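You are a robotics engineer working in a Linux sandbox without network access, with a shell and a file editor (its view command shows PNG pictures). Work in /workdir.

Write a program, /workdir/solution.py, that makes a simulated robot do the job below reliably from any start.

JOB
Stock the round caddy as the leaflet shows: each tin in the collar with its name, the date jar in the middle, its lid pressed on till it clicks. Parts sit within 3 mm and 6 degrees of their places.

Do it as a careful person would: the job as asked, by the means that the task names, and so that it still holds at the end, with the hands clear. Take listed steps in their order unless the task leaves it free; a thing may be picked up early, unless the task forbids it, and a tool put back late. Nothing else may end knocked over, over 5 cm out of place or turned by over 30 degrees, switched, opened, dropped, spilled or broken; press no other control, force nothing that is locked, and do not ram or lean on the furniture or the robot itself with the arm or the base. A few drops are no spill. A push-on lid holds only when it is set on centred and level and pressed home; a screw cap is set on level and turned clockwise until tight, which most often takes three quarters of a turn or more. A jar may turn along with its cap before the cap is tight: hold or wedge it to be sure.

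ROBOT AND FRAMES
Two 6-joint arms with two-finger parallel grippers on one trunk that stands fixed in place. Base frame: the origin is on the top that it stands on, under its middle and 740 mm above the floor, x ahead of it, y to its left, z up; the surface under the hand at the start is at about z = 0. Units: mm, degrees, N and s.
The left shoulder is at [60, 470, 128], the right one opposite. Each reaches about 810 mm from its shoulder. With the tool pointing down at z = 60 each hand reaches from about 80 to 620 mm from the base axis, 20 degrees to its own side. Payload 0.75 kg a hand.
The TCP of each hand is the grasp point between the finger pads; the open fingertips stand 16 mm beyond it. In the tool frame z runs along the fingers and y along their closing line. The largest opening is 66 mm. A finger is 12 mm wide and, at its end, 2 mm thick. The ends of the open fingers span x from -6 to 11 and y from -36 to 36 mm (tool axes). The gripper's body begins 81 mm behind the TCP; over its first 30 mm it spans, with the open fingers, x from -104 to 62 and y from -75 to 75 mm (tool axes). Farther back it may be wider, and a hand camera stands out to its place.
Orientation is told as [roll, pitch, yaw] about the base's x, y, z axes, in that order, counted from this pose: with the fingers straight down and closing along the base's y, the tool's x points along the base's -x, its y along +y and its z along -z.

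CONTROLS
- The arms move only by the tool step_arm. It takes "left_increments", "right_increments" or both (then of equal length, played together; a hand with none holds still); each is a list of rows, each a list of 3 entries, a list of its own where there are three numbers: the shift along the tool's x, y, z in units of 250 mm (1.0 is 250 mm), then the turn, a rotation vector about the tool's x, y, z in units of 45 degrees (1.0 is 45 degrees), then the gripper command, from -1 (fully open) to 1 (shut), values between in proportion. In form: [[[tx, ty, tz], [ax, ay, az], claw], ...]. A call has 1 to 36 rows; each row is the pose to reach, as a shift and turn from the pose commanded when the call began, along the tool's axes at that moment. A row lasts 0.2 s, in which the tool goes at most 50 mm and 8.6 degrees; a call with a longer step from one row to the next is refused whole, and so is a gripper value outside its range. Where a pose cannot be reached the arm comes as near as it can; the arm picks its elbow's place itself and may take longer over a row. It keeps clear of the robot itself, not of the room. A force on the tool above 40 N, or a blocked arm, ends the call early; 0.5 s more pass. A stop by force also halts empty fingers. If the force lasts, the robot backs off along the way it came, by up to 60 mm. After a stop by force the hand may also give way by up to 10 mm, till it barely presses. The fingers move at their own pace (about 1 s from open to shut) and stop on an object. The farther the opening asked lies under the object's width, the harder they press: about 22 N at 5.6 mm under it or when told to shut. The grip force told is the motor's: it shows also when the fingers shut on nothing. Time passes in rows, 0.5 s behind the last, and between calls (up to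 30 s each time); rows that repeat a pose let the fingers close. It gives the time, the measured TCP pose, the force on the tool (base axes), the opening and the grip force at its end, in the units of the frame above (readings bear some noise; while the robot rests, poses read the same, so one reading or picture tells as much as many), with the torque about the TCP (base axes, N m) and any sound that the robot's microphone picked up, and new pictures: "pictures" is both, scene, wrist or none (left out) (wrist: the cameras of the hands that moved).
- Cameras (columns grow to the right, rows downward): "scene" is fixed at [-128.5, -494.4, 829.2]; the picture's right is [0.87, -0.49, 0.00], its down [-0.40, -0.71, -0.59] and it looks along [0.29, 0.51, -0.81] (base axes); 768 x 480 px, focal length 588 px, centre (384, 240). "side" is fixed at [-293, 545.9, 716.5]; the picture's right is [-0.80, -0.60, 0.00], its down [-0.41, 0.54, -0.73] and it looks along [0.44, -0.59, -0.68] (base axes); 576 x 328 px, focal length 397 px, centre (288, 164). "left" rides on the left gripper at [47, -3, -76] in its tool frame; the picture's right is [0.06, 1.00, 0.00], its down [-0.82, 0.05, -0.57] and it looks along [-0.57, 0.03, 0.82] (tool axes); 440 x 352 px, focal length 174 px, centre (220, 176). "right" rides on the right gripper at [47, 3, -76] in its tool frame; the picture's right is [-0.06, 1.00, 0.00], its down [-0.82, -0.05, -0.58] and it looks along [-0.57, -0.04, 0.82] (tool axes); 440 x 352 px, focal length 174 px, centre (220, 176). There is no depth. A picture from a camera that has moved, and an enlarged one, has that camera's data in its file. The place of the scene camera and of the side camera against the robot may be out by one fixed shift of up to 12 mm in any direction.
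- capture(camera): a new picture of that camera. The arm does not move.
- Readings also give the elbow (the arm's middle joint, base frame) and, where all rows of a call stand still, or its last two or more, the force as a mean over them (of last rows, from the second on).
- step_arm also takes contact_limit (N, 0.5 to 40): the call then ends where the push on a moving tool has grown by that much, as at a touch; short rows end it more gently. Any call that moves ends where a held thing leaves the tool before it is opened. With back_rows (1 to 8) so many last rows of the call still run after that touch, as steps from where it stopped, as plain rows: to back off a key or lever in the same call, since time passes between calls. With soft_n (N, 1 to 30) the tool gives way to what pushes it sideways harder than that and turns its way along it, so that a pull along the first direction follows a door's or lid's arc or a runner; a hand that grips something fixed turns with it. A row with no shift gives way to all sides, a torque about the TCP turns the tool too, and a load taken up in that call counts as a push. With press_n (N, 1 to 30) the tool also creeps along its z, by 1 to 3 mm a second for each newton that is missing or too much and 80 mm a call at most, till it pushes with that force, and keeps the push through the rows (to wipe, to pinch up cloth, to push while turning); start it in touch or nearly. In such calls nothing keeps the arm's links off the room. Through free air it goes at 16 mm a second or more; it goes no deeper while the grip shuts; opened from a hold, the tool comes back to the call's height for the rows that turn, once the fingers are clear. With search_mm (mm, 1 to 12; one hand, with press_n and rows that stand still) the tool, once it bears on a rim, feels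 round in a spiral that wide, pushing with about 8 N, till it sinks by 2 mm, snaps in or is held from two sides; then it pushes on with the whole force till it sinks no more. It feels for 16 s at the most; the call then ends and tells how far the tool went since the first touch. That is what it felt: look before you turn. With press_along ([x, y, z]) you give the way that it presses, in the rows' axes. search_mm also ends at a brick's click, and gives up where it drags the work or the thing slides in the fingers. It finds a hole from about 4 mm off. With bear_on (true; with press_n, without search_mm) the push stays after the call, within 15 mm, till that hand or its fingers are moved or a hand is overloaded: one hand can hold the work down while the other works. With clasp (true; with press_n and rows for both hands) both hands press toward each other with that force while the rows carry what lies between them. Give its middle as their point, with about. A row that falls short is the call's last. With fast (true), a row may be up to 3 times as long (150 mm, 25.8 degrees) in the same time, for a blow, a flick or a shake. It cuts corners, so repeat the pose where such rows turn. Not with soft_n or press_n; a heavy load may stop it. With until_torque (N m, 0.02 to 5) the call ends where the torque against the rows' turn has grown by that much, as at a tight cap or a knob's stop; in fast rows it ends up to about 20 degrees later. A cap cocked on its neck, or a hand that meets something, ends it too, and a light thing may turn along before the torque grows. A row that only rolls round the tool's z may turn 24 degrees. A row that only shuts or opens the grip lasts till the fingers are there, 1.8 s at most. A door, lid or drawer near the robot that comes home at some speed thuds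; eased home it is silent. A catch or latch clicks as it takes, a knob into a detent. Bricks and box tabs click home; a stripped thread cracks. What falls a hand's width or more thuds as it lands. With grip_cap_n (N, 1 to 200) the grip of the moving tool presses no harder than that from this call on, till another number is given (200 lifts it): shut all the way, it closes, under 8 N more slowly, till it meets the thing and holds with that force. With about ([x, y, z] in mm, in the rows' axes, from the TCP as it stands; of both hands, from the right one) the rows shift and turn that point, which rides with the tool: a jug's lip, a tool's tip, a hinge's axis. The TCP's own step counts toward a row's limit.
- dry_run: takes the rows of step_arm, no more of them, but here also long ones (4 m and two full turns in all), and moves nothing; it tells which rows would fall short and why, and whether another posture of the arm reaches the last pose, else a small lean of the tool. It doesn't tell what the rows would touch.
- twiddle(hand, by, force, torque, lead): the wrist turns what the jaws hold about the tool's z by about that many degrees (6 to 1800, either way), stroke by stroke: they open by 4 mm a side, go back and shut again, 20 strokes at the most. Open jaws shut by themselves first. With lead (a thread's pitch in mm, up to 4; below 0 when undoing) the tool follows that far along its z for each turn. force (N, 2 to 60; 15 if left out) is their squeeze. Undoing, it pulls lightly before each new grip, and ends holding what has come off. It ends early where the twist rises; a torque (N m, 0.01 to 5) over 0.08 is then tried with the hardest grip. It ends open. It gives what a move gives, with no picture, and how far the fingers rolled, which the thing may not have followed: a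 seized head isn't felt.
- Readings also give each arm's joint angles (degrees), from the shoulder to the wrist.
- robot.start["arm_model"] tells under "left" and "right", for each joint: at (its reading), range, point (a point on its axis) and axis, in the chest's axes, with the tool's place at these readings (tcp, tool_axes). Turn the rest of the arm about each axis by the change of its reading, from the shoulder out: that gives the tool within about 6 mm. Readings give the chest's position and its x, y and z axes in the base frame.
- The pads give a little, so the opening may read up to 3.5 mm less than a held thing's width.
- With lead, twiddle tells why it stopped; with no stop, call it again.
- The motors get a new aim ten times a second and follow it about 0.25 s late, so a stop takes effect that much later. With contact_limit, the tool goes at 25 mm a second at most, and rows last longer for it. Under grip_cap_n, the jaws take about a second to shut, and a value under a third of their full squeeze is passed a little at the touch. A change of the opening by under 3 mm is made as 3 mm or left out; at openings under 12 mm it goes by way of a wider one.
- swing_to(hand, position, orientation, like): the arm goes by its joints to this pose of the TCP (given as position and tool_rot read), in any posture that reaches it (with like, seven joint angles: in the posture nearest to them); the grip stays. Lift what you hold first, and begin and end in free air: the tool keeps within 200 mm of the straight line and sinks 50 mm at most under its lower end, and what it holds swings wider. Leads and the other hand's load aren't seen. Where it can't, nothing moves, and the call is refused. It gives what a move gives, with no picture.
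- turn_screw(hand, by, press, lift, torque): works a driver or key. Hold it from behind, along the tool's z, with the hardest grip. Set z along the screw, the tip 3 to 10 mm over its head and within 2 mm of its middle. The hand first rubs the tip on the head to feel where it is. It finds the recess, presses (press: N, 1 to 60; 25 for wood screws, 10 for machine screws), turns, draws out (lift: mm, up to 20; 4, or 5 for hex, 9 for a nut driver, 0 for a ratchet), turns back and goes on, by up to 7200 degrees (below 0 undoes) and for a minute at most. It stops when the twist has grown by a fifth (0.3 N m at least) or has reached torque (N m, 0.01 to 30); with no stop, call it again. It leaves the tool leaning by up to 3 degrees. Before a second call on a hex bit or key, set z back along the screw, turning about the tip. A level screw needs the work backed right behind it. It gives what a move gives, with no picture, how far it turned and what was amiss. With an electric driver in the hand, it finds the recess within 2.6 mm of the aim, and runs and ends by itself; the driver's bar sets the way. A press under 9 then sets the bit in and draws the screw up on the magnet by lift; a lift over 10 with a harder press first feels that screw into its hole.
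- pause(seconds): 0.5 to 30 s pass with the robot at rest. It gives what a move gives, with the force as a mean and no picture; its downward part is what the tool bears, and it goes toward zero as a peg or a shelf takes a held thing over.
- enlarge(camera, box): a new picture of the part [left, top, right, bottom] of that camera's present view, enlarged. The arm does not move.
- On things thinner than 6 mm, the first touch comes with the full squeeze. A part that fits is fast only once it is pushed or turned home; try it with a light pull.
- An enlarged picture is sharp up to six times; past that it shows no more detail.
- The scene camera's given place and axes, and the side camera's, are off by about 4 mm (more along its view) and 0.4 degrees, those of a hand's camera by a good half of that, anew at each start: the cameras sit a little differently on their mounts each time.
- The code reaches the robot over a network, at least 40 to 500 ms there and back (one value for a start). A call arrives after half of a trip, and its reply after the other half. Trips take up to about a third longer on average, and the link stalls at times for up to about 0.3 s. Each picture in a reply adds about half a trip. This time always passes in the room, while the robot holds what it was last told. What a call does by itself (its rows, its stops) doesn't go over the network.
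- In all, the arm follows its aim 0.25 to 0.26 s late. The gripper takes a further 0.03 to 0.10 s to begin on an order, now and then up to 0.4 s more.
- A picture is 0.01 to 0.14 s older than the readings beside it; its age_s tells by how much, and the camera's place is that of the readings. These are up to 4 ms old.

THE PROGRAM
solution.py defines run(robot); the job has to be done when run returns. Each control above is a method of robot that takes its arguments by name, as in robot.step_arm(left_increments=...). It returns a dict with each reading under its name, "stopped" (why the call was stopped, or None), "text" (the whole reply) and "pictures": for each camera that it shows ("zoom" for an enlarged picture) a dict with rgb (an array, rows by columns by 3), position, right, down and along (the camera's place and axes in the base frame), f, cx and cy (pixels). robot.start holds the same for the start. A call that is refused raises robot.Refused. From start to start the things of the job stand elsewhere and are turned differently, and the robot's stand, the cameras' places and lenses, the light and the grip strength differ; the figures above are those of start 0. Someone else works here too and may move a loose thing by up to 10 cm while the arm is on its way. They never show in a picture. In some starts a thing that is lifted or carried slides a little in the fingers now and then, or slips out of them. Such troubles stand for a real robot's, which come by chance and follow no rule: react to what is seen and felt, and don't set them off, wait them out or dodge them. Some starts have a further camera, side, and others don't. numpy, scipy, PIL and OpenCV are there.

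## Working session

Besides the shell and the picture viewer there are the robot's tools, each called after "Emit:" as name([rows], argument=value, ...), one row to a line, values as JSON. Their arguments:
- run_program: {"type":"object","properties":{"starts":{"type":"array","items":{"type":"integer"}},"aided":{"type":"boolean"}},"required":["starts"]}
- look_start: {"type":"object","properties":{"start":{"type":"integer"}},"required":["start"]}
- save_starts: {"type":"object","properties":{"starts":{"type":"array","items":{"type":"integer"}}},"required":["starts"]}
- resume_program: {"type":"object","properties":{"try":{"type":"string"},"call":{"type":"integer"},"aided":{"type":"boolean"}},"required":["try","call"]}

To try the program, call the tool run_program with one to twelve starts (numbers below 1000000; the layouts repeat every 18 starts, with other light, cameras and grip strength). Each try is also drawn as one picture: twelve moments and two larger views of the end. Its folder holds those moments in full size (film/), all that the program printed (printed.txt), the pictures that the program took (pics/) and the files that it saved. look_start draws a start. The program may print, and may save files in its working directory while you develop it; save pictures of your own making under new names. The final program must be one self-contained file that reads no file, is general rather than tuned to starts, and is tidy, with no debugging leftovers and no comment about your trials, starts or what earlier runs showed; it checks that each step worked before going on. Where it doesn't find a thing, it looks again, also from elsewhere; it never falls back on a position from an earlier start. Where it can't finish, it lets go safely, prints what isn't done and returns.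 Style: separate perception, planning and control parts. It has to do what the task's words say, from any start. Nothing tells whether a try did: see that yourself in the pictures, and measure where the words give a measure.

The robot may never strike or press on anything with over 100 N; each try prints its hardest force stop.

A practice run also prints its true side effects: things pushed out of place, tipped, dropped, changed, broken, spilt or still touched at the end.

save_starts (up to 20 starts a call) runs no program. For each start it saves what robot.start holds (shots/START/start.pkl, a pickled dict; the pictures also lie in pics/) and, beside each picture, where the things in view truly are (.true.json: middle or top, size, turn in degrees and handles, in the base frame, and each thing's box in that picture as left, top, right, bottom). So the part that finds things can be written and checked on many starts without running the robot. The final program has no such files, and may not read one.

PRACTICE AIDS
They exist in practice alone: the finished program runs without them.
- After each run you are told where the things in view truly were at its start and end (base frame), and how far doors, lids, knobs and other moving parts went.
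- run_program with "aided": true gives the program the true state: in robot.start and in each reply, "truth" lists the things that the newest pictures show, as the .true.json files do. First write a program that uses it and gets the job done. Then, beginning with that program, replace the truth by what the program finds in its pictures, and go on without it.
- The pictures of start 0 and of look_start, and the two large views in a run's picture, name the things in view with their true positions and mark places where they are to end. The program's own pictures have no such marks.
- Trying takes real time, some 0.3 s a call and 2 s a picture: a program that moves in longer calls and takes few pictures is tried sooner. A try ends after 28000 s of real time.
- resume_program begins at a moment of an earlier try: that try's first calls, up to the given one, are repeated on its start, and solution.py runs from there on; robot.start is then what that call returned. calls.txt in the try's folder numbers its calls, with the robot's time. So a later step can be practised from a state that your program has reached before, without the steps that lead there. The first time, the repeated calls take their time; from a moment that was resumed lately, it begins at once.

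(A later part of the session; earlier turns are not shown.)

```bash
cd /workdir && cat src/20_view.py src/22_caddy.py src/24_parts.py
```

```text
# ======================================================================================
# Perception: pictures and edge fitting
# ======================================================================================

def camera_pose(picture):
    u, _, v = np.linalg.svd(np.stack([picture["right"], picture["down"], picture["along"]], 1))
    return Pose(u @ v, picture["position"])


class View:
    """A picture, where it was taken from, and which of its pixels the fingers cover."""

    def __init__(self, picture, pose=None):
        self.rgb = np.ascontiguousarray(picture["rgb"], np.uint8)
        self.pose = camera_pose(picture) if pose is None else pose
        self.gain = 140 / max(np.percentile(self.rgb[::4, ::4], 75), 40)
        self.focal = float(picture["f"])
        self.centre = np.array([picture["cx"], picture["cy"]]) - 0.5
        self.free = np.zeros(self.rgb.shape[:2], np.uint8)
        self.free[3:-3, 3:-3] = 1

    def cover(self, points):
        """Marks the outline of these points as not showing the room."""
        ahead = self.pose.to_local(points)[:, 2] > 3
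        outline = cv2.convexHull(np.round(self.project(points[ahead])).astype(np.int32))
        cv2.fillConvexPoly(self.free, outline, 0)
        cv2.polylines(self.free, [outline], True, 0, max(2, int(0.05 * self.focal)))

    def project(self, points):
        local = self.pose.to_local(points)
        return self.centre + self.focal * local[..., :2] / np.maximum(local[..., 2:], 1.0)

    def pixel_size(self, point):
        return max(self.pose.to_local(point)[2], 1.0) / self.focal

    @staticmethod
    def sample(image, pixels):
        """Interpolated values of an image at an array of pixels; zero outside it."""
        shape, count = pixels.shape[:-1], pixels[..., 0].size
        flat = np.zeros((count // 1024 * 1024 + 1024, 2), np.float32)
        flat[:count] = np.clip(pixels.reshape(-1, 2), -1e4, 1e4)
        values = cv2.remap(image, flat.reshape(-1, 1024, 2), None, cv2.INTER_LINEAR)
        return values.reshape((-1,) + image.shape[2:])[:count].reshape(shape + image.shape[2:])

    def shows(self, points):
        return self.sample(self.free, self.project(points)) > 0

    def colours(self, points):
        return self.sample(self.rgb, self.project(points)).astype(np.float32)

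    @lru_cache(maxsize=8)
    def channels(self, signed):
        """What edges are sought in: how unlike wood a pixel is, or its brightness and hue."""
        r, g, b = cv2.split(cv2.GaussianBlur(self.rgb.astype(np.float32), (0, 0), 0.6) * np.float32(self.gain))
        if signed:
            return np.dstack([b - 0.55 * r, 0 * r])
        total = r + g + b + 60
        return np.dstack([100 * np.log(total), 500 * (r - g) / total, 350 * (g - b) / total])

    @lru_cache(maxsize=20)
    def edge_field(self, signed, blur):
        """Edge directions as a vector field of at most unit length; unsigned ones at twice their angle."""
        image = self.channels(signed)
        if signed or blur > 1:
            image = cv2.GaussianBlur(image, (0, 0), blur / 2)
        gx, gy = (cv2.Sobel(image, cv2.CV_32F, *d, scale=0.125) for d in ((1, 0), (0, 1)))
        xx, yy, xy = (gx * gx).sum(2), (gy * gy).sum(2), (gx * gy).sum(2)
        if signed:
            vectors = np.dstack([gx[..., 0], gy[..., 0]]) / np.sqrt(xx + yy + 9)[..., None]
        else:
            vectors = np.dstack([xx - yy, 2 * xy]) / (xx + yy + 6)[..., None]
        return cv2.GaussianBlur(vectors * self.free[..., None], (0, 0), blur * 0.7)

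    def edge_points(self, shape, pose, hiders=(), cropped=True):
        """The shape's edge points that can be seen from here: in space, as pixels, and their normals."""
        points, tangents = shape.edges(pose.to_local(self.pose.p))
        points, tangents = pose.to_world(points), tangents @ pose.R.T
        seen = ~hidden(hiders, points, self.pose.p, 1.5)
        if cropped:
            seen &= self.shows(points)
        points, tangents = points[seen], tangents[seen]
        pixels = self.project(points)
        along = unit(self.project(points + 0.1 * tangents) - pixels)
        return points, pixels, np.stack([-along[:, 1], along[:, 0]], 1)


def edge_votes(view, shape, pose, shifts, blur_mm, hiders=(), stride=1):
    """For each shift of the pose: the summed agreement of edges with the shape's, and how many were in view."""
    points, _, normals = view.edge_points(shape, pose, hiders, cropped=False)
    points, normals = points[::stride], normals[::stride]
    if not shape.signed:
        normals = np.stack([normals[:, 0] ** 2 - normals[:, 1] ** 2, 2 * normals[:, 0] * normals[:, 1]], 1)
    local = (view.pose.to_local(points).astype(np.float32)[None]
             + (shifts @ view.pose.R).astype(np.float32)[:, None])
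    pixels = local[..., :2] * (view.focal / np.maximum(local[..., 2:], 1)) + view.centre.astype(np.float32)
    vectors = view.edge_field(shape.signed, float(np.clip(round(2 * blur_mm / view.pixel_size(pose.p)) / 2, 0.5, 5)))
    votes = view.sample(vectors, pixels).reshape(len(shifts), -1) @ normals.ravel().astype(np.float32)
    return votes, view.sample(view.free, pixels).sum(1), len(points)


def scan(views, shape, poses, shifts, blur_mm, hiders=(), keep=1, stride=1):
    """Tries each pose at each shift; gives the best (score, pose) pairs, one for a pose at most."""
    found = []
    for pose in poses:
        parts = [edge_votes(view, shape, pose, shifts, blur_mm, hiders, stride) for view in views]
        votes, seen = sum(p[0] for p in parts), sum(p[1] for p in parts)
        scores = votes / (seen + 0.25 * max(p[2] for p in parts) + 1)
        best = int(np.argmax(scores))
        found.append((float(scores[best]), pose.shifted(shifts[best])))
    return sorted(found, key=lambda item: -item[0])[:keep]


def nearest_edges(view, signed, pixels, normals, reach):
    """How far along each normal the likeliest edge lies (pixels), and its strength."""
    steps = np.linspace(-reach, reach, 25)
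    half = max(0.6, reach / 8)
    probes = pixels[:, None] + steps[None, :, None] * normals[:, None]
    image, across = view.channels(signed), half * normals[:, None]
    slope = (view.sample(image, probes + across) - view.sample(image, probes - across)) / (2 * half)
    slope = slope[..., 0] if signed else np.linalg.norm(slope, axis=2)
    slope *= view.sample(view.free, probes)
    peak = (slope[:, 1:-1] >= slope[:, :-2]) & (slope[:, 1:-1] > slope[:, 2:])
    merit = peak * np.sqrt(np.maximum(slope[:, 1:-1], 0)) * np.exp(-1.2 * (steps[1:-1] / reach) ** 2)
    rows, best = np.arange(len(pixels)), merit.argmax(1) + 1
    before, top, after = (slope[rows, best + k] for k in (-1, 0, 1))
    vertex = np.clip(0.5 * (before - after) / np.minimum(before - 2 * top + after, -1e-6), -0.5, 0.5)
    return steps[best] + vertex * (steps[1] - steps[0]), np.where(merit.max(1) > 0, top, 0)


@dataclass
class Fit:
    pose: Pose
    support: float          # share of the visible edge points that lie on an edge
    count: int              # number of edge points in view
    covariance: np.ndarray  # of turn and shift about the pose's origin


def refine(views, shape, pose, spread, reaches_mm, hiders=(), anchor=None):
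    """Draws the shape onto the nearest edges; spread is how far (turn, shift) it may leave the anchor."""
    anchor = anchor or pose
    prior = np.diag(1 / np.asarray(spread, float) ** 2)
    hessian, support, count = prior, 0.0, 0
    for reach_mm in reaches_mm:
        rows, gaps, weights, scales = [np.zeros((0, 6))], [np.zeros(0)], [np.zeros(0)], [np.zeros(0)]
        for view in views:
            points, pixels, normals = view.edge_points(shape, pose, hiders)
            if len(points) < 4:
                continue
            reach = max(reach_mm / view.pixel_size(pose.p), 1.6)
            gap, strength = nearest_edges(view, shape.signed, pixels, normals, reach)
            local = view.pose.to_local(points)
            slant = -(normals * local[:, :2]).sum(1) / local[:, 2]
            pull = (np.c_[normals, slant] * view.focal / local[:, 2:]) @ view.pose.R.T
            rows.append(np.c_[np.cross(points - pose.p, pull), pull])
            gaps.append(gap)
            weights.append(strength ** 2 / (strength ** 2 + 6))
            scales.append(np.full(len(gap), max(0.3 * reach, 0.5)))
        rows, gaps, weights, scales = map(np.concatenate, (rows, gaps, weights, scales))
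        step, count = np.zeros(6), len(gaps)
        for _ in range(4):
            trust = weights / (1 + ((gaps - rows @ step) / scales) ** 2)
            hessian = rows.T @ (rows * trust[:, None]) + prior
            step = np.linalg.solve(hessian, rows.T @ (gaps * trust) - prior @ pose.minus(anchor))
        support = float((weights * np.exp(-0.5 * ((gaps - rows @ step) / (1.2 * scales)) ** 2)).sum() / max(count, 1))
        pose = pose.turned(rot_vec(step[:3])).shifted(step[3:])
    return Fit(pose, support, count, np.linalg.inv(hessian))


def spread(tilt_deg, spin_deg, level_mm, height_mm):
    return np.array([tilt_deg * DEG, tilt_deg * DEG, spin_deg * DEG, level_mm, level_mm, height_mm])


def top_view(view, centre, half, step):
    """The level plane through the centre as the view shows it: grid points, their colours, which are seen."""
    ticks = np.arange(-half, half + step / 2, step)
    points = np.asarray(centre, float) + np.stack([*np.meshgrid(ticks, ticks), np.zeros((len(ticks),) * 2)], -1)
    return points, view.colours(points), view.shows(points)


def peaks(image, count, apart):
    """Rows and columns of the highest local maxima."""
    rows, cols = np.nonzero(image >= cv2.dilate(image, np.ones((2 * apart + 1,) * 2, np.uint8)))
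    order = np.argsort(-image[rows, cols])[:count]
    return list(zip(rows[order], cols[order]))


# ======================================================================================
# Perception: the caddy
# ======================================================================================

CADDY_SUPPORT = 0.55
WORK_CENTRE, WORK_HALF = np.array([300.0, 40.0, 0.0]), 600.0


def track_caddy(view, shape, guess, hiders=(), doubt_mm=8.0, doubt_deg=0.0, yaws_deg=(0,)):
    """Fits the caddy near a guess. doubt_deg is how far the camera may be turned from where it is told."""
    leans = (-doubt_deg, 0, doubt_deg) if doubt_deg else (0,)
    poses = [guess.turned(rot_vec(np.array([a, b, yaw]) * DEG))
             for a in leans for b in leans for yaw in yaws_deg]
    step = float(np.clip(doubt_mm / 8, 1.5, 3.5))
    heights = (-3 * doubt_deg, 0, 3 * doubt_deg) if doubt_deg else (0,)
    starts = scan([view], shape, poses, level_grid(doubt_mm, step, heights), 0.7 * step, hiders,
                  keep=4, stride=5 if len(poses) > 20 else 3)
    loose = spread(2 + doubt_deg, 5, 10, 4 + 3 * doubt_deg)
    fits = [refine([view], shape, pose, loose, (5, 4, 3, 2.5, 2, 1.5, 1.2), hiders) for _, pose in starts]
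    best = max(fits, key=lambda fit: fit.support)
    return best if best.support > CADDY_SUPPORT and best.count > 110 else None


def brown_discs(view, count):
    """Places where the view shows a disc of brown wood of the plate's size."""
    step = 6.0
    points, rgb, seen = top_view(view, WORK_CENTRE + PLATE_TOP * UP, WORK_HALF, step)
    r, g, b = cv2.split(rgb + 4)
    brown = np.clip((r / g - 1.2) / 0.15, -1, 1) * (g > 0.9 * b) * seen
    ticks = np.arange(-30, 31) * step
    radius = np.hypot(*np.meshgrid(ticks, ticks))
    kernel = 1.0 * (radius < PLATE_RADIUS) - 1.3 * ((radius > PLATE_RADIUS + 5) & (radius < PLATE_RADIUS + 40))
    match = cv2.filter2D((brown + 0.3 * seen).astype(np.float32), -1, kernel, borderType=cv2.BORDER_CONSTANT)
    return [points[at] * [1, 1, 0] for at in peaks(match, count, 8)]


def face_red_dot(view, pose):
    """Turns the pose by eighths till the red dot is where it belongs; None if the dot is not seen."""
    turns = [pose @ Pose(rot_z(k * 45 * DEG)) for k in range(8)]
    redness = []
    for turn in turns:
        spot, wood = (turn.to_world(RED_DOT + offsets) for offsets in
                      (3 * around(6), np.array([[14, 0, 0], [17, 0, 0], [9, 7, 0], [9, -7, 0]])))
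        if not view.shows(spot).all():
            redness.append(0.0)
            continue
        (r, g, b), (wr, wg, wb) = (np.median(view.colours(p), 0) + 5 for p in (spot, wood))
        redness.append(min((r - 2 * g + b) / r - (wr - 2 * wg + wb) / wr, 1.0) * (r > 1.3 * g) * (r > 0.9 * wr))
    second, first = np.argsort(redness)[-2:]
    return turns[first] if redness[first] > 0.17 and redness[first] > redness[second] + 0.12 else None


def find_caddy(view, doubt_deg=0.0):
    """Seeks the caddy in the whole view; its turn is found only up to an eighth."""
    for centre in brown_discs(view, 3):
        fit = track_caddy(view, CaddyShape(), Pose(p=centre), (), 35, doubt_deg, np.arange(0, 45, 3))
        if fit:
            return fit
    return None


# ======================================================================================
# Perception: the parts
# ======================================================================================

def stances(shape, near=None):
    """Ways to stand with the top where a pose has it: on the table, on a board, or leaning over a board's edge."""
    place = (near or Pose()).to_world(shape.top_rings[0][1] * UP)
    poses = [shape.resting(UP, place, floor) for floor in (0, BOARD_TOP)]
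    poses += [shape.resting(np.cos(tilt) * UP + np.sin(tilt) * way, place, 0)
              for tilt, ways in ((14 * DEG, 8), (23 * DEG, 12)) for way in around(ways)]
    return [pose.shifted((place - pose.to_world(shape.top_rings[0][1] * UP)) * [1, 1, 0]) for pose in poses]


class EdgeSweep:
    """The edges of several views, cast onto level planes; those of real things add up at their height."""
    STEP, PLANE = 2.0, 50.0

    def __init__(self, views, centre, half):
        self.corner = np.array([centre[0] - half[0], centre[1] - half[1]])
        self.size = tuple(int(2 * h / self.STEP) + 1 for h in half)
        self.fields, self.levels = [], {}
        for view in views:
            eye = view.pose.p
            if eye[2] < 150:
                continue
            ticks = np.arange(-1.6, 1.6, self.STEP / (eye[2] - self.PLANE)) * (eye[2] - self.PLANE)
            xs, ys = (eye[k] + ticks[np.abs(eye[k] + ticks - centre[k]) < half[k] + 60] for k in (0, 1))
            if min(len(xs), len(ys)) < 10:
                continue
            points = np.stack([*np.meshgrid(xs, ys), np.full((len(ys), len(xs)), self.PLANE)], -1)
            pixels = view.project(points)
            image = view.sample(view.channels(False), pixels)
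            gx, gy = (cv2.Sobel(image, cv2.CV_32F, *d, scale=0.125) for d in ((1, 0), (0, 1)))
            xx, yy, xy = (gx * gx).sum(2), (gy * gy).sum(2), (gx * gy).sum(2)
            weight = cv2.erode(1.0 * view.sample(view.free, pixels), np.ones((3, 3)))
            weight *= unit(eye - points)[..., 2] ** 3 * min(250 / eye[2], 1)
            field = np.dstack([(xx - yy) / (xx + yy + 12), 2 * xy / (xx + yy + 12), np.ones_like(xx)])
            self.fields.append((eye, np.array([xs[0], ys[0]]), (field * weight[..., None]).astype(np.float32)))

    def level(self, height):
        height = 2 * round(height / 2)
        if height not in self.levels:
            total = np.zeros(self.size[::-1] + (3,), np.float32)
            for eye, corner, field in self.fields:
                scale = (eye[2] - self.PLANE) / (eye[2] - height)
                shift = (eye[:2] + scale * (self.corner - eye[:2]) - corner) / self.STEP
                total += cv2.warpAffine(field, np.c_[scale * np.eye(2), shift], self.size,
                                        flags=cv2.INTER_LINEAR | cv2.WARP_INVERSE_MAP)
            total = cv2.GaussianBlur(total, (0, 0), 0.5)
            self.levels[height] = [np.pad(total[..., k] / (total[..., 2] + 0.25), 30) for k in (0, 1)]
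        return self.levels[height]

    def ring_scores(self, shape, pose):
        """How well the shape's top rings meet edges, for the pose shifted to each cell."""
        total, count = np.zeros(self.size[::-1], np.float32), 0
        for radius, height in shape.top_rings:
            points, tangents = circle_edges(height * UP, radius, 1, int(radius))
            for point, tangent in zip(pose.to_world(points), tangents @ pose.R.T):
                twice = 2 * np.arctan2(tangent[1], tangent[0])
                col, row = np.round(point[:2] / self.STEP).astype(int) + 30
                for image, share in zip(self.level(point[2]), (np.cos(twice), np.sin(twice))):
                    total -= np.float32(share) * image[row:row + self.size[1], col:col + self.size[0]]
                count += 1
        return total / count

    def seeds(self, shape, count):
        """The likeliest poses of the shape with their scores."""
        poses = stances(shape)
        scores = np.array([self.ring_scores(shape, pose) for pose in poses])
        best = scores.max(0)
        return [(float(best[row, col]), poses[scores[:, row, col].argmax()]
                 .shifted(np.r_[self.corner + self.STEP * np.array([col, row]), 0]))
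                for row, col in peaks(best, count, 10)]


def best_views(views, point, count=4):
    """The views that show the point largest and most nearly from above."""
    showing = [view for view in views if view.shows(point + 22 * around(6)).sum() >= 5]
    return sorted(showing, key=lambda view: view.pixel_size(point) / unit(view.pose.p - point)[2])[:count]


def agreement(views, shape, pose, hiders=()):
    """How well the pictures' edges run along the shape's, from about 0 for chance to 1."""
    return scan(views, shape, [pose], np.zeros((1, 3)), 0.6, hiders)[0][0]


def evidence(views, shape, fit, hiders=()):
    """How much speaks for a fit: each edge point counts for it if it lies sharply on an edge, else against it."""
    tallies = [edge_votes(view, shape, fit.pose, np.zeros((1, 3)), 0.6, hiders) for view in views]
    along = sum(float(votes[0] - 0.45 * seen[0]) for votes, seen, _ in tallies)
    return (along + (fit.support - 0.55) * fit.count) / (200 * len(views))


def settle(views, shape, poses, doubt_mm, hiders=(), lean_deg=5.0):
    """The best (agreement, pose) that the shape takes on from any of these poses; upright ones are favoured."""
    step = max(1.5, doubt_mm / 6)
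    starts = [pose for _, pose in scan(views, shape, poses, level_grid(doubt_mm, step), step, hiders, len(poses))]
    starts = starts[:4] + [pose for pose in starts[4:] if pose.lean < 2 * DEG]
    fits = [refine(views, shape, pose, spread(min(lean_deg, 2 if pose.lean < 2 * DEG else 5), 5, 8, 2.5),
                   (3, 2.5, 2, 1.5, 1.2, 1, 0.8), hiders).pose for pose in starts]
    return max(((agreement(views, shape, pose, hiders), pose) for pose in fits),
               key=lambda fit: fit[0] + 0.05 * (fit[1].lean < 5 * DEG))


def tin_paint(views, pose):
    """A tin's paint as logarithms of red to green, green to blue and brightness; glare is passed over."""
    spokes, samples = around(24), []
    points = pose.to_world(np.vstack([22.6 * spokes + 46 * UP] + [25 * spokes + z * UP for z in (6, 11, 42)]))
    normals = np.vstack([np.tile(UP, (24, 1)), np.tile(spokes, (3, 1))]) @ pose.R.T
    for view in views:
        facing = (unit(view.pose.p - points) * normals).sum(1) > 0.4
        r, g, b = np.log(view.colours(points[facing & view.shows(points)]) * view.gain + 10).T
        samples.append(np.stack([r - g, g - b, (r + g + b) / 3], 1))
    samples = np.vstack(samples)
    samples = samples[np.argsort(np.hypot(samples[:, 0], samples[:, 1]))]
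    return np.median(samples[len(samples) // 3:], 0) if len(samples) else np.zeros(3)


@dataclass
class Sighting:
    shape: TurnedShape
    pose: Pose
    agreement: float
    paint: np.ndarray = None

    @property
    def middle(self):
        return self.shape.middle(self.pose)

    def mismatch(self, name):
        if SHAPES[name] is not self.shape:
            return 99.0
        colour = 1.0 if self.paint is None else norm((self.paint - TIN_PAINTS[name]) / PAINT_SCATTER)
        return 4 * (0.8 - self.agreement) + colour


WORST_MISMATCH = 4.0
LEAST_AGREEMENT = {TIN_SHAPE: 0.48, JAR_SHAPE: 0.42, LID_SHAPE: 0.38}


def sight(views, shape, poses, doubt_mm, hiders=(), lean_deg=5.0):
    """The shape near one of these poses, if the views show it there."""
    views = best_views(views, shape.top(poses[0]))
    if not views:
        return None
    agreed, pose = settle(views, shape, poses, doubt_mm, hiders, lean_deg)
    views = best_views(views, shape.top(pose))
    if agreed < LEAST_AGREEMENT[shape] or not views:
        return None
    return Sighting(shape, pose, agreed, tin_paint(views, pose) if shape is TIN_SHAPE else None)


def stood_up(shape, pose):
    """What is seen to lean by only a few degrees stands flat."""
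    return pose.turned(swing(pose.axis, UP), about=shape.top(pose)) if pose.lean < 6 * DEG else pose


def sits_at(found, seat):
    """Whether a part is seen down in its seat; one on the rim would stand higher or lean."""
    miss = found.shape.top(found.pose) - found.shape.top(seat)
    return norm(miss[:2]) < 4.5 and abs(miss[2]) < 4.5 and found.pose.lean < 5 * DEG


def find_parts(views, centre, half, names, taken, expected):
    """Seeks the named parts in a region, away from the taken solids; a part is likeliest where it is expected."""
    sweep, options = EdgeSweep(views, centre, half), []
    for name, pose in expected.items():
        if (np.abs(pose.p - centre)[:2] < half).all():
            options.append((0.1, sight(views, SHAPES[name], [pose] + stances(SHAPES[name], pose), 6)))
    for shape in {SHAPES[name]: None for name in names}:
        sure = [solid for bonus, found in options if found and found.agreement + bonus > 0.66
                for solid in found.shape.solids(found.pose)]
        seeds = [pose for score, pose in sweep.seeds(shape, 90) if score > 0.3
                 and nearest(taken + sure, shape.middle(pose)) > 14]
        options += [(0.0, sight(views, shape, stances(shape, pose), 8))
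                    for pose in seeds[:12 if shape is TIN_SHAPE else 5]]
    sightings = []
    for _, found in sorted((o for o in options if o[1]), key=lambda o: -o[0] - o[1].agreement):
        if all(norm(found.middle - other.middle) > 40 for other in sightings):
            sightings.append(found)
    costs = np.full((len(sightings), len(names)), WORST_MISMATCH)
    for (row, found), (col, name) in itertools.product(enumerate(sightings), enumerate(names)):
        away = norm(found.pose.p - expected[name].p) if name in expected else 50
        costs[row, col] = min(found.mismatch(name) - 2.0 * (away < 15) + 1.0 * (away > 130), WORST_MISMATCH)
    return {names[col]: stood_up(sightings[row].shape, sightings[row].pose)
            for row, col in zip(*linear_sum_assignment(costs)) if costs[row, col] < WORST_MISMATCH}


def find_leaflet(views, caddy):
    """The leaflet stands behind the caddy, facing the robot."""
    poses = [Pose(rot_z(yaw * DEG), caddy.p + [190, 0, 0]) for yaw in range(-8, 9, 2)]
    shifts = level_grid(130, 5.0)
    score, pose = scan(views, Leaflet(), poses, shifts[np.abs(shifts[:, 0]) < 60], 3.0, stride=2)[0]
    return Leaflet(pose) if score > 0.3 else None


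def find_in_hand(view, shape, holds, down):
    """How the shape sits in the fingers, in the tool's frame.

    It likeliest sits as in one of the earlier holds or has slid from there along 'down'; a turn about
    the pads has to show the more clearly the larger it is.
    """
    def fitted(poses, shifts, turn_deg, shift_mm):
        loose = np.array([0.3 * DEG, turn_deg * DEG, 0.3 * DEG, shift_mm, 1, 0.7 * shift_mm])
        return [refine([view], shape, pose, loose, (2, 1.5, 1.2, 1, 0.8))
                for _, pose in scan([view], shape, poses, shifts, 1.0, keep=8)]

    def strangeness(pose, hold):
        shift = hold.to_world(shape.grip_height * UP) - pose.to_world(shape.grip_height * UP)
        turn = angle_between(pose.axis, hold.axis) / DEG
        return 0.012 * min(turn, 2) + 0.002 * turn + 0.004 * norm(np.cross(shift, down)) + 0.001 * norm(shift)

    turns = [holds[-1].turned(rot_y(angle * DEG), about=np.zeros(3)) for angle in range(-33, 34, 3)]
    fits = (fitted(holds, np.outer(np.arange(-8, 17), unit(down * [1, 0, 1])), 0.3, 1.2)
            + fitted(turns, level_grid(15, 1.2)[:, [0, 2, 1]], 1.5, 4.0))
    best = max(fits, key=lambda fit: evidence([view], shape, fit) - min(strangeness(fit.pose, hold) for hold in holds))
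    return Sighting(shape, best.pose, agreement([view], shape, best.pose))


def bare_table(views, solids):
    """Spots where the views show nothing but the grey table top, with no board near."""
    step, grey, other = 5.0, 0.0, 0.0
    for view in views:
        points, rgb, seen = top_view(view, WORK_CENTRE, WORK_HALF, step)
        seen &= unit(view.pose.p - points)[..., 2] > 0.6
        r, g, b = cv2.split(rgb * view.gain + 10)
        plain = (r < 1.25 * b) & (g > 45)
        grey, other = grey + (seen & plain), other + (seen & ~plain)
    disc = cv2.getStructuringElement(cv2.MORPH_ELLIPSE, (17, 17))
    bare = cv2.erode((grey > other).astype(np.uint8), disc)[::2, ::2] > 0
    spots = points[::2, ::2][bare]
    return spots[(spots[:, 0] > 30) & (nearest(solids, spots) > 30)]
```

```bash
cd /workdir && cat src/30_kin.py src/34_plan.py
```

```text
# ======================================================================================
# Planning: the arms' kinematics and their calibration
# ======================================================================================

def told_pose(reply, side):
    turn = Rotation.from_euler("xyz", reply[side + "_tool_rot"], degrees=True).as_matrix()
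    return Pose(turn @ TOOL_DOWN, reply[side + "_position"])


class Chain:
    """One arm: waist, shoulder, elbow and a wrist whose three axes meet."""

    def __init__(self, start, side):
        model = start["arm_model"][side]
        points, joints = np.array(model["point"], float), [0, 1, 3, 4, 5, 6]
        self.shoulder = np.array(start["chest position"], float) + points[1]
        self.upper, self.fore = norm(points[3] - points[1]), norm(points[5] - points[3])
        self.hand = norm(np.array(model["tcp"]) - points[5])
        out = np.cross(model["axis"][1], UP)
        self.crook = np.arctan2((points[3] - points[1]) @ out, (points[3] - points[1])[2]) - model["at"][1] * DEG
        self.low, self.high = np.array(model["range"], float)[joints].T * DEG

    def forward(self, q):
        waist = rot_z(q[0])
        fore = waist @ rot_y(q[1] + q[2])
        tool = fore @ rot_z(q[3]) @ rot_y(q[4]) @ rot_z(q[5])
        elbow = self.shoulder + self.upper * waist @ rot_y(q[1] + self.crook)[:, 2]
        return Pose(tool, elbow + self.fore * fore[:, 2] + self.hand * tool[:, 2])

    def stretch(self, pose):
        """The wrist's distance from the shoulder as a share of the straight arm."""
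        return norm(pose.p - self.hand * pose.axis - self.shoulder) / (self.upper + self.fore)

    def inverse(self, pose):
        """Joint angles with the elbow up; a pose that is too far gives the straight arm."""
        wrist = pose.p - self.hand * pose.axis - self.shoulder
        bend = np.arccos(np.clip((wrist @ wrist - self.upper ** 2 - self.fore ** 2)
                                 / (2 * self.upper * self.fore), -1, 1))
        waist = np.arctan2(wrist[1], wrist[0])
        upper = (np.arctan2(np.hypot(wrist[0], wrist[1]), wrist[2])
                 - np.arctan2(self.fore * np.sin(bend), self.upper + self.fore * np.cos(bend)))
        m = (rot_z(waist) @ rot_y(upper + bend)).T @ pose.R
        return np.array([waist, upper - self.crook, bend + self.crook, np.arctan2(m[1, 2], m[0, 2]),
                         np.arccos(np.clip(m[2, 2], -1, 1)), np.arctan2(m[2, 1], -m[2, 0])])

    def jacobian(self, q):
        """Turn and shift of the tool for each joint."""
        pose = self.forward(q)
        return np.array([self.forward(q + d).minus(pose) for d in 1e-5 * np.eye(6)]).T / 1e-5

    def levers(self, q):
        """How hard gravity bears on each joint, as a share of the most it can."""
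        fore = np.sin(q[1] + q[2])
        tool = -self.forward(q).axis @ heading(q[0])
        return np.array([0, 0.55 * np.sin(q[1] + self.crook) + 0.45 * fore - 0.1 * tool,
                         fore - 0.25 * tool, 0, -tool, 0])


@dataclass
class Shot:
    side: str
    q: np.ndarray
    opening: float
    picture: dict


class Calibration:
    """A Kalman filter for each arm's joint offsets and camera mount, and for the caddy's place.

    Every fit of the caddy in a hand's picture tells where that camera truly is.
    """
    ARM_SPREAD = np.r_[np.array([0.7, 1, 1, 3.5, 3.5, 3.5]) * DEG, [0.25 * DEG] * 3, [2.0] * 3]
    CADDY = slice(24, 27)

    def __init__(self, chains, mounts):
        self.chains, self.mounts = chains, mounts
        self.slots = {side: slice(12 * k, 12 * k + 12) for k, side in enumerate(chains)}
        self.state = np.zeros(27)
        self.covariance = np.diag(np.r_[self.ARM_SPREAD, self.ARM_SPREAD, 1, 1, 1] ** 2)
        self.looks = dict.fromkeys(chains, 0)

    def offsets(self, side):
        return self.state[self.slots[side]][:6]

    def mount(self, side, state=None):
        own = (self.state if state is None else state)[self.slots[side]]
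        return self.mounts[side].turned(rot_vec(own[6:9])).shifted(own[9:])

    def camera(self, side, q, state=None):
        offsets = (self.state if state is None else state)[self.slots[side]][:6]
        return self.chains[side].forward(q + offsets) @ self.mount(side, state)

    def view(self, shot, from_tool=False):
        """The shot at its calibrated place, in the base's or the tool's frame, with the fingers masked."""
        tool = self.chains[shot.side].forward(shot.q + self.offsets(shot.side))
        frame = tool.inverse() if from_tool else Pose()
        view = View(shot.picture, frame @ self.camera(shot.side, shot.q))
        for side in (-1, 1):
            view.cover((frame @ tool).to_world(finger_points(side, shot.opening)))
        return view

    def caddy(self, state=None):
        x, y, yaw = (self.state if state is None else state)[self.CADDY]
        return Pose(rot_z(yaw), (x, y, 0))

    def reset_caddy(self, pose):
        self.state[self.CADDY] = pose.p[0], pose.p[1], pose.yaw
        self.covariance[self.CADDY, :] = self.covariance[:, self.CADDY] = 0
        self.loosen_caddy(25, 8 * DEG)

    def turn_caddy(self, angle):
        self.state[self.CADDY] += 0, 0, angle

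    def loosen_caddy(self, shift, turn):
        self.covariance[self.CADDY, self.CADDY] += np.diag([shift, shift, turn]) ** 2

    def update(self, misfit, noise):
        state, nudges = self.state.copy(), 1e-5 * np.eye(len(self.state))
        for _ in range(3):
            error = misfit(state)
            slopes = np.array([misfit(state + nudge) - error for nudge in nudges]).T / 1e-5
            gain = self.covariance @ slopes.T @ np.linalg.inv(slopes @ self.covariance @ slopes.T + noise)
            state = self.state - gain @ (error + slopes @ (self.state - state))
        self.state, self.covariance = state, self.covariance - gain @ slopes @ self.covariance

    def learn(self, side, q, camera, fit):
        """Takes in a fit of the caddy that was made with the camera believed at 'camera'."""
        seen = camera.inverse() @ fit.pose
        self.update(lambda state: (self.camera(side, q, state) @ seen).minus(self.caddy(state)),
                    3 * fit.covariance + np.diag(spread(0.15, 0.15, 0.5, 0.5) ** 2))
        self.looks[side] += 1

    def learn_fingers(self, shots):
        """Takes in where one hand's shots show the middle between its fingers."""
        side, mount = shots[0].side, self.mount(shots[0].side)
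        fit = refine([View(shot.picture, mount) for shot in shots], FingerGap(shots[0].opening), Pose(),
                     np.r_[[1 * DEG] * 3, 2, 3, 2], (5, 3, 2, 1.2, 0.8))
        if fit.support > 0.5:
            seen = mount.to_local(fit.pose.p)
            self.update(lambda state: self.mount(side, state).to_world(seen)[1:2], np.eye(1) * 0.25 ** 2)
        return fit


def arm_frame(chain, pose):
    """A tool pose as its arm sees it: bearing, radius, height, lean (two numbers) and spin."""
    offset = pose.p - chain.shoulder
    bearing = np.arctan2(offset[1], offset[0])
    turn = rot_z(-bearing) @ pose.R
    lean = swing(-UP, turn[:, 2])
    spin = TOOL_DOWN @ lean.T @ turn
    return np.r_[bearing, np.hypot(offset[0], offset[1]), pose.p[2], vec_of(lean)[:2],
                 np.arctan2(spin[1, 0], spin[0, 0])]


def from_arm_frame(chain, values):
    bearing, radius, height, lean_x, lean_y, spin = values
    return Pose(rot_z(bearing) @ rot_vec([lean_x, lean_y, 0]) @ TOOL_DOWN @ rot_z(spin),
                chain.shoulder * [1, 1, 0] + radius * heading(bearing) + height * UP)


# ======================================================================================
# Planning: clearance, grasps and routes
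# ======================================================================================

FARTHEST = 0.972  # of the straight arm; beyond it the joints' friction reads as a large force
LOOK_BACK, NEAR_BACK = 75.0, 34.0
IMPOSSIBLE = 1000.0


class Room:
    """What is known to stand where."""

    def __init__(self, chains, calibration):
        self.calibration = calibration
        self.leaflet = None
        self.bare_spots = np.zeros((0, 3))
        self.parts = {}      # name: pose
        self.seated = set()  # names of the parts that are in their places
        # The pole and the arms' feet, with the berth that the robot gives them.
        self.fixed = [Cylinder(Pose(), 48.0, 0, 110), Cylinder(Pose(p=(-25, 0, 0)), 45.0, 0, 400)]
        for chain in chains.values():
            foot = Pose(p=chain.shoulder * [1, 1, 0])
            self.fixed += [Cylinder(foot, radius, 0, high) for radius, high in ((114, 36), (104, 95), (95, 250))]

    @property
    def caddy(self):
        return self.calibration.caddy()

    def seat(self, name, caddy=None):
        """Where the part belongs."""
        return Pose(p=(caddy or self.caddy).to_world(SEATS[name].p))

    def part_solids(self, names):
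        return [solid for name in names
                for solid in SHAPES[name].solids(self.seat(name) if name in self.seated else self.parts[name])]

    def solids(self, but=None):
        """All that stands in the way, except for one part."""
        return (self.fixed + [self.leaflet] * bool(self.leaflet)
                + [Cylinder(self.caddy, PLATE_RADIUS, 0, PLATE_TOP), Cylinder(self.caddy, COLLAR_RING + 29, 0, COLLAR_TOP)]
                + self.part_solids((self.seated | set(self.parts)) - {but}))


def clearances(solids, poses, body, floor=0.0):
    """For each pose, how far the body's points stay from the solids and the floor."""
    points = np.array([pose.to_world(body) for pose in poses], np.float32)
    gaps = points[..., 2].min(1) - floor
    origins = np.array([pose.p for pose in poses])
    for solid in solids:
        near = solid.distance(origins) < 190
        if near.any():
            gaps[near] = np.minimum(gaps[near], solid.distance(points[near]).min(1))
    return gaps


def within_reach(chain, pose):
    """The pose, leaned outward if the arm cannot get there otherwise."""
    across = unit(np.cross(pose.p - chain.shoulder, UP))
    for lean in range(46):
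        leaned = pose.turned(rot_vec(across * lean * DEG))
        if chain.stretch(leaned) <= FARTHEST:
            break
    return leaned


def nearest_side(chains, point):
    return min(chains, key=lambda side: norm(chains[side].shoulder - point))


def posture_cost(chain, pose, beyond):
    """How awkward a pose is for an arm that also has to reach the pose beyond it."""
    q = chain.inverse(pose)
    if (max(chain.stretch(pose), chain.stretch(beyond)) > FARTHEST or q[4] < 22 * DEG or abs(q[3]) > 75 * DEG
            or min((q - chain.low).min(), (chain.high - q).min()) < 9 * DEG):
        return IMPOSSIBLE
    return 35 * max(chain.stretch(pose) - 0.91, 0) + 0.3 * q[5] ** 2 + 0.5 * q[3] ** 2


def gap_cost(gaps):
    return np.where(gaps > -1, np.maximum(9 - gaps, 0) ** 2 / 8, IMPOSSIBLE)


def grasp_on(shape, tilt):
    """The tool's pose in the part's frame, tilted about the fingers' closing line."""
    return Pose(rot_y(tilt) @ TOOL_DOWN, shape.grip_height * UP)


def spun(part, spin):
    """The round part's pose with a given turn about its axis."""
    return Pose(swing(UP, part.axis) @ rot_z(spin), part.p)


def backed(pose, distance):
    return pose.shifted(-distance * pose.axis)


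def tool_for(tool, hold, target):
    """The tool's pose, turned as little as may be, that has the held part at the target."""
    part = tool @ hold
    return tool.turned(swing(part.axis, target.axis), about=part.p).shifted(target.p - part.p)


def squared(hold):
    """A part's pose in the tool's frame, once the pads have centred it and turned it parallel to them."""
    level = np.array([1.0, 0.0, 1.0])
    return Pose(swing(hold.axis, hold.axis * level) @ hold.R, hold.p * level)


def open_for(shape):
    return min(shape.grip_width + 20, FULL_OPENING)


def loosened(shape):
    return shape.grip_width + 6


@dataclass
class Move:
    """One arm takes a part to a target, which is its seat or a spot to leave it for another grasp."""
    cost: float
    side: str
    grasp: Pose
    spin: float
    target: Pose
    final: bool = False


class Planner:
    """Chooses the arm, the grasp and the hand's turn for a part."""
    DETOUR = 5.0  # the cost of setting a part down and taking it anew

    def __init__(self, chains, room):
        self.chains, self.room = chains, room
        self.shunned = []  # tool poses that have not worked out

    def best_spin(self, chain, solids, part, grasp, opening, way_out):
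        """The cheapest (cost, spin) for the hand at this grasp of the part, and along its way out."""
        spins = np.arange(0, 360, 7.5) * DEG
        poses = [spun(part, spin) @ grasp for spin in spins]
        costs = np.array([posture_cost(chain, pose, way_out(pose, 1)) for pose in poses])
        able = np.nonzero(costs < IMPOSSIBLE)[0]
        if len(able):
            path = [way_out(poses[k], share) for k in able for share in (0, 0.33, 0.67, 1)]
            costs[able] += gap_cost(clearances(solids, path, hand_points(opening)).reshape(-1, 4).min(1))
        for failed in self.shunned:
            if norm(failed.p - poses[0].p) < 15:
                costs[able] += [4.0 * (norm(poses[k].minus(failed)[:3]) < 18 * DEG) for k in able]
        return costs.min(), spins[costs.argmin()]

    def best_pick(self, chain, solids, shape, part, grasp):
        return self.best_spin(chain, solids, part, grasp, open_for(shape),
                              lambda pose, share: backed(pose, 40 * share))

    def best_put(self, chain, solids, shape, target, grasp):
        return self.best_spin(chain, solids, target, grasp, loosened(shape),
                              lambda pose, share: pose.shifted(42 * share * UP))

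    def best_move(self, solids, shape, part, target):
        moves = [Move(IMPOSSIBLE, "", Pose(), 0, target)]
        for side, chain in self.chains.items():
            if max(norm((pose.p - chain.shoulder)[:2]) for pose in (part, target)) > 720:
                continue
            for tilt in (0, -10, 10, -20, 20, -30, 30, -40, 40, -50, 50):
                grasp, cost = grasp_on(shape, tilt * DEG), (tilt / 16) ** 2 + 1.0 * (tilt > 0)
                if cost < min(move.cost for move in moves):
                    pick_cost, spin = self.best_pick(chain, solids, shape, part, grasp)
                    if pick_cost < IMPOSSIBLE:
                        cost += pick_cost + self.best_put(chain, solids, shape, target, grasp)[0]
                        moves.append(Move(cost, side, grasp, spin, target))
        return min(moves, key=lambda move: move.cost)

    def plan_move(self, name):
        """Straight to the seat if that goes well, else by way of a bare spot on the table."""
        shape, part, seat = SHAPES[name], self.room.parts[name], self.room.seat(name)
        solids = self.room.solids(but=name)
        best = self.best_move(solids, shape, part, seat)
        best.final = True
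        if best.cost > self.DETOUR + 1:
            for spot in self.relay_spots(solids, part, seat):
                move = self.best_move(solids, shape, part, spot)
                if move.cost + self.DETOUR < best.cost:
                    move.cost += self.DETOUR + self.best_move(solids, shape, spot, seat).cost
                    best = min(best, move, key=lambda option: option.cost)
        if best.cost >= IMPOSSIBLE:
            raise Trouble(f"there is no way to take the {name}")
        return best

    def relay_spots(self, solids, part, seat):
        """Roomy spots that both the arm nearest to the part and the arm nearest to the seat reach well."""
        spots = self.room.bare_spots
        if not len(spots):
            return []
        room = nearest(solids, spots + 15 * UP)
        costs = 6 * np.maximum(85 - room, 0) + np.where(room < 42, IMPOSSIBLE * 10, 0)
        for end in (part, seat):
            shoulder = self.chains[nearest_side(self.chains, end.p)].shoulder
            costs += 3 * np.maximum(np.linalg.norm((spots - shoulder)[:, :2], axis=1) - 480, 0)
            costs += 0.3 * np.linalg.norm(spots - end.p, axis=1)
        chosen = []
        while len(chosen) < 3 and costs.min() < IMPOSSIBLE * 10:
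            chosen.append(Pose(p=spots[costs.argmin()]))
            costs[np.linalg.norm(spots - chosen[-1].p, axis=1) < 70] = np.inf
        return chosen


def low_course(chain, solids, start, goal, step=12.0):
    """Level points from start to goal that go round high things, so that a carried part stays near the table."""
    xs, ys = np.arange(0, 720, step), np.arange(-660, 660, step)
    cells = np.stack([*np.meshgrid(xs, ys), np.zeros((len(ys), len(xs)))], -1)
    away = np.linalg.norm((cells - chain.shoulder)[..., :2], axis=2)
    costs = 1 + 0.05 * np.maximum(np.maximum(away - 560, 190 - away), 0)
    for height in range(45, 200, 15):
        costs += 1.5 * (nearest(solids, cells + height * UP) < 52)
    index, costs = np.arange(costs.size).reshape(costs.shape), costs.ravel()
    inner = index[2:-2, 2:-2].ravel()
    links = [(np.hypot(dx, dy) * (costs[inner] + costs[inner + dy * len(xs) + dx]), inner, inner + dy * len(xs) + dx)
             for dx in range(-2, 3) for dy in range(-2, 3) if np.gcd(dx, dy) == 1]
    weights, tails, heads = map(np.concatenate, zip(*links))
    first, last = (np.linalg.norm((cells - end)[..., :2], axis=2).argmin() for end in (start, goal))
    before = dijkstra(sparse.csr_matrix((weights, (tails, heads)), (costs.size,) * 2), False, last, True)[1]
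    track = [before[first]]
    while track[-1] >= 0 and track[-1] != last:
        track.append(before[track[-1]])
    points = np.vstack([start, cells.reshape(-1, 3)[track[:-1]], goal]) * [1, 1, 0]
    points[1:-1] = (points[:-2] + points[1:-1] + points[2:]) / 3
    return points


def stepped(chain, start, goal, course, step_mm):
    """Values in the arm's frame from start to goal at even steps, along the level course if one is given."""
    ends = np.array([arm_frame(chain, start), arm_frame(chain, goal)])
    line = np.linspace(*ends, 2 if course is None else len(course))
    if course is not None:
        line[:, :2] = [arm_frame(chain, Pose(TOOL_DOWN, point))[:2] for point in course]
    change = np.abs(np.diff(line, axis=0))
    way = np.r_[0, np.cumsum(np.hypot(change[:, 0] * np.maximum(line[1:, 1], line[:-1, 1]), change[:, 1]) + 1e-6)]
    line[:, 2:] = ends[0, 2:] + np.outer(way / way[-1], ends[1, 2:] - ends[0, 2:])
    turn = np.abs(ends[1] - ends[0])
    count = int(max(way[-1] / step_mm, (norm(turn[3:5]) + change[:, 0].sum() + turn[5]) / (7 * DEG))) + 1
    return np.stack([np.interp(np.linspace(0, way[-1], count + 1), way, column) for column in line.T], 1)


def raised(chain, solids, line, body, margin):
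    """The line at the heights that keep the body clear, without short dips; and how many steps are not clear."""
    rises, heights, faults = np.arange(0, 200, 6.0), [], 0
    for values in line:
        poses = [within_reach(chain, from_arm_frame(chain, values).shifted(rise * UP)) for rise in rises]
        gaps = clearances(solids, poses, body, BOARD_TOP)
        heights.append(values[2] + rises[(gaps >= min(margin, gaps.max())).argmax()])
        faults += gaps.max() < margin
    heights = ndimage.grey_closing(ndimage.maximum_filter1d(heights, 3), 5, mode="nearest")
    return np.c_[line[:, :2], heights, line[:, 3:]], faults


def plan_route(chain, solids, start, goal, body, loaded, margin=15.0, step_mm=24.0):
    """Poses from start to goal: straight up, across no higher than need be, and straight down."""
    courses = [None] + ([low_course(chain, solids, start.p, goal.p)] if loaded else [])
    lines = [raised(chain, solids, stepped(chain, start, goal, course, step_mm), body, margin) for course in courses]
    line = min(lines, key=lambda option: (option[1], ((option[0][:, 2] / 60) ** 4).sum()))[0]
    stops = [arm_frame(chain, start), *line, arm_frame(chain, goal)]
    path = []
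    for a, b in zip(stops, stops[1:]):
        path += list(np.linspace(a, b, int(abs(b[2] - a[2]) / (0.7 * step_mm)) + 2)[1:])
    path[-1:] = [path[-1] + share * (path[-2] - path[-1]) for share in (0.4, 0.12, 0)]
    return [within_reach(chain, from_arm_frame(chain, values)) for values in path]
```

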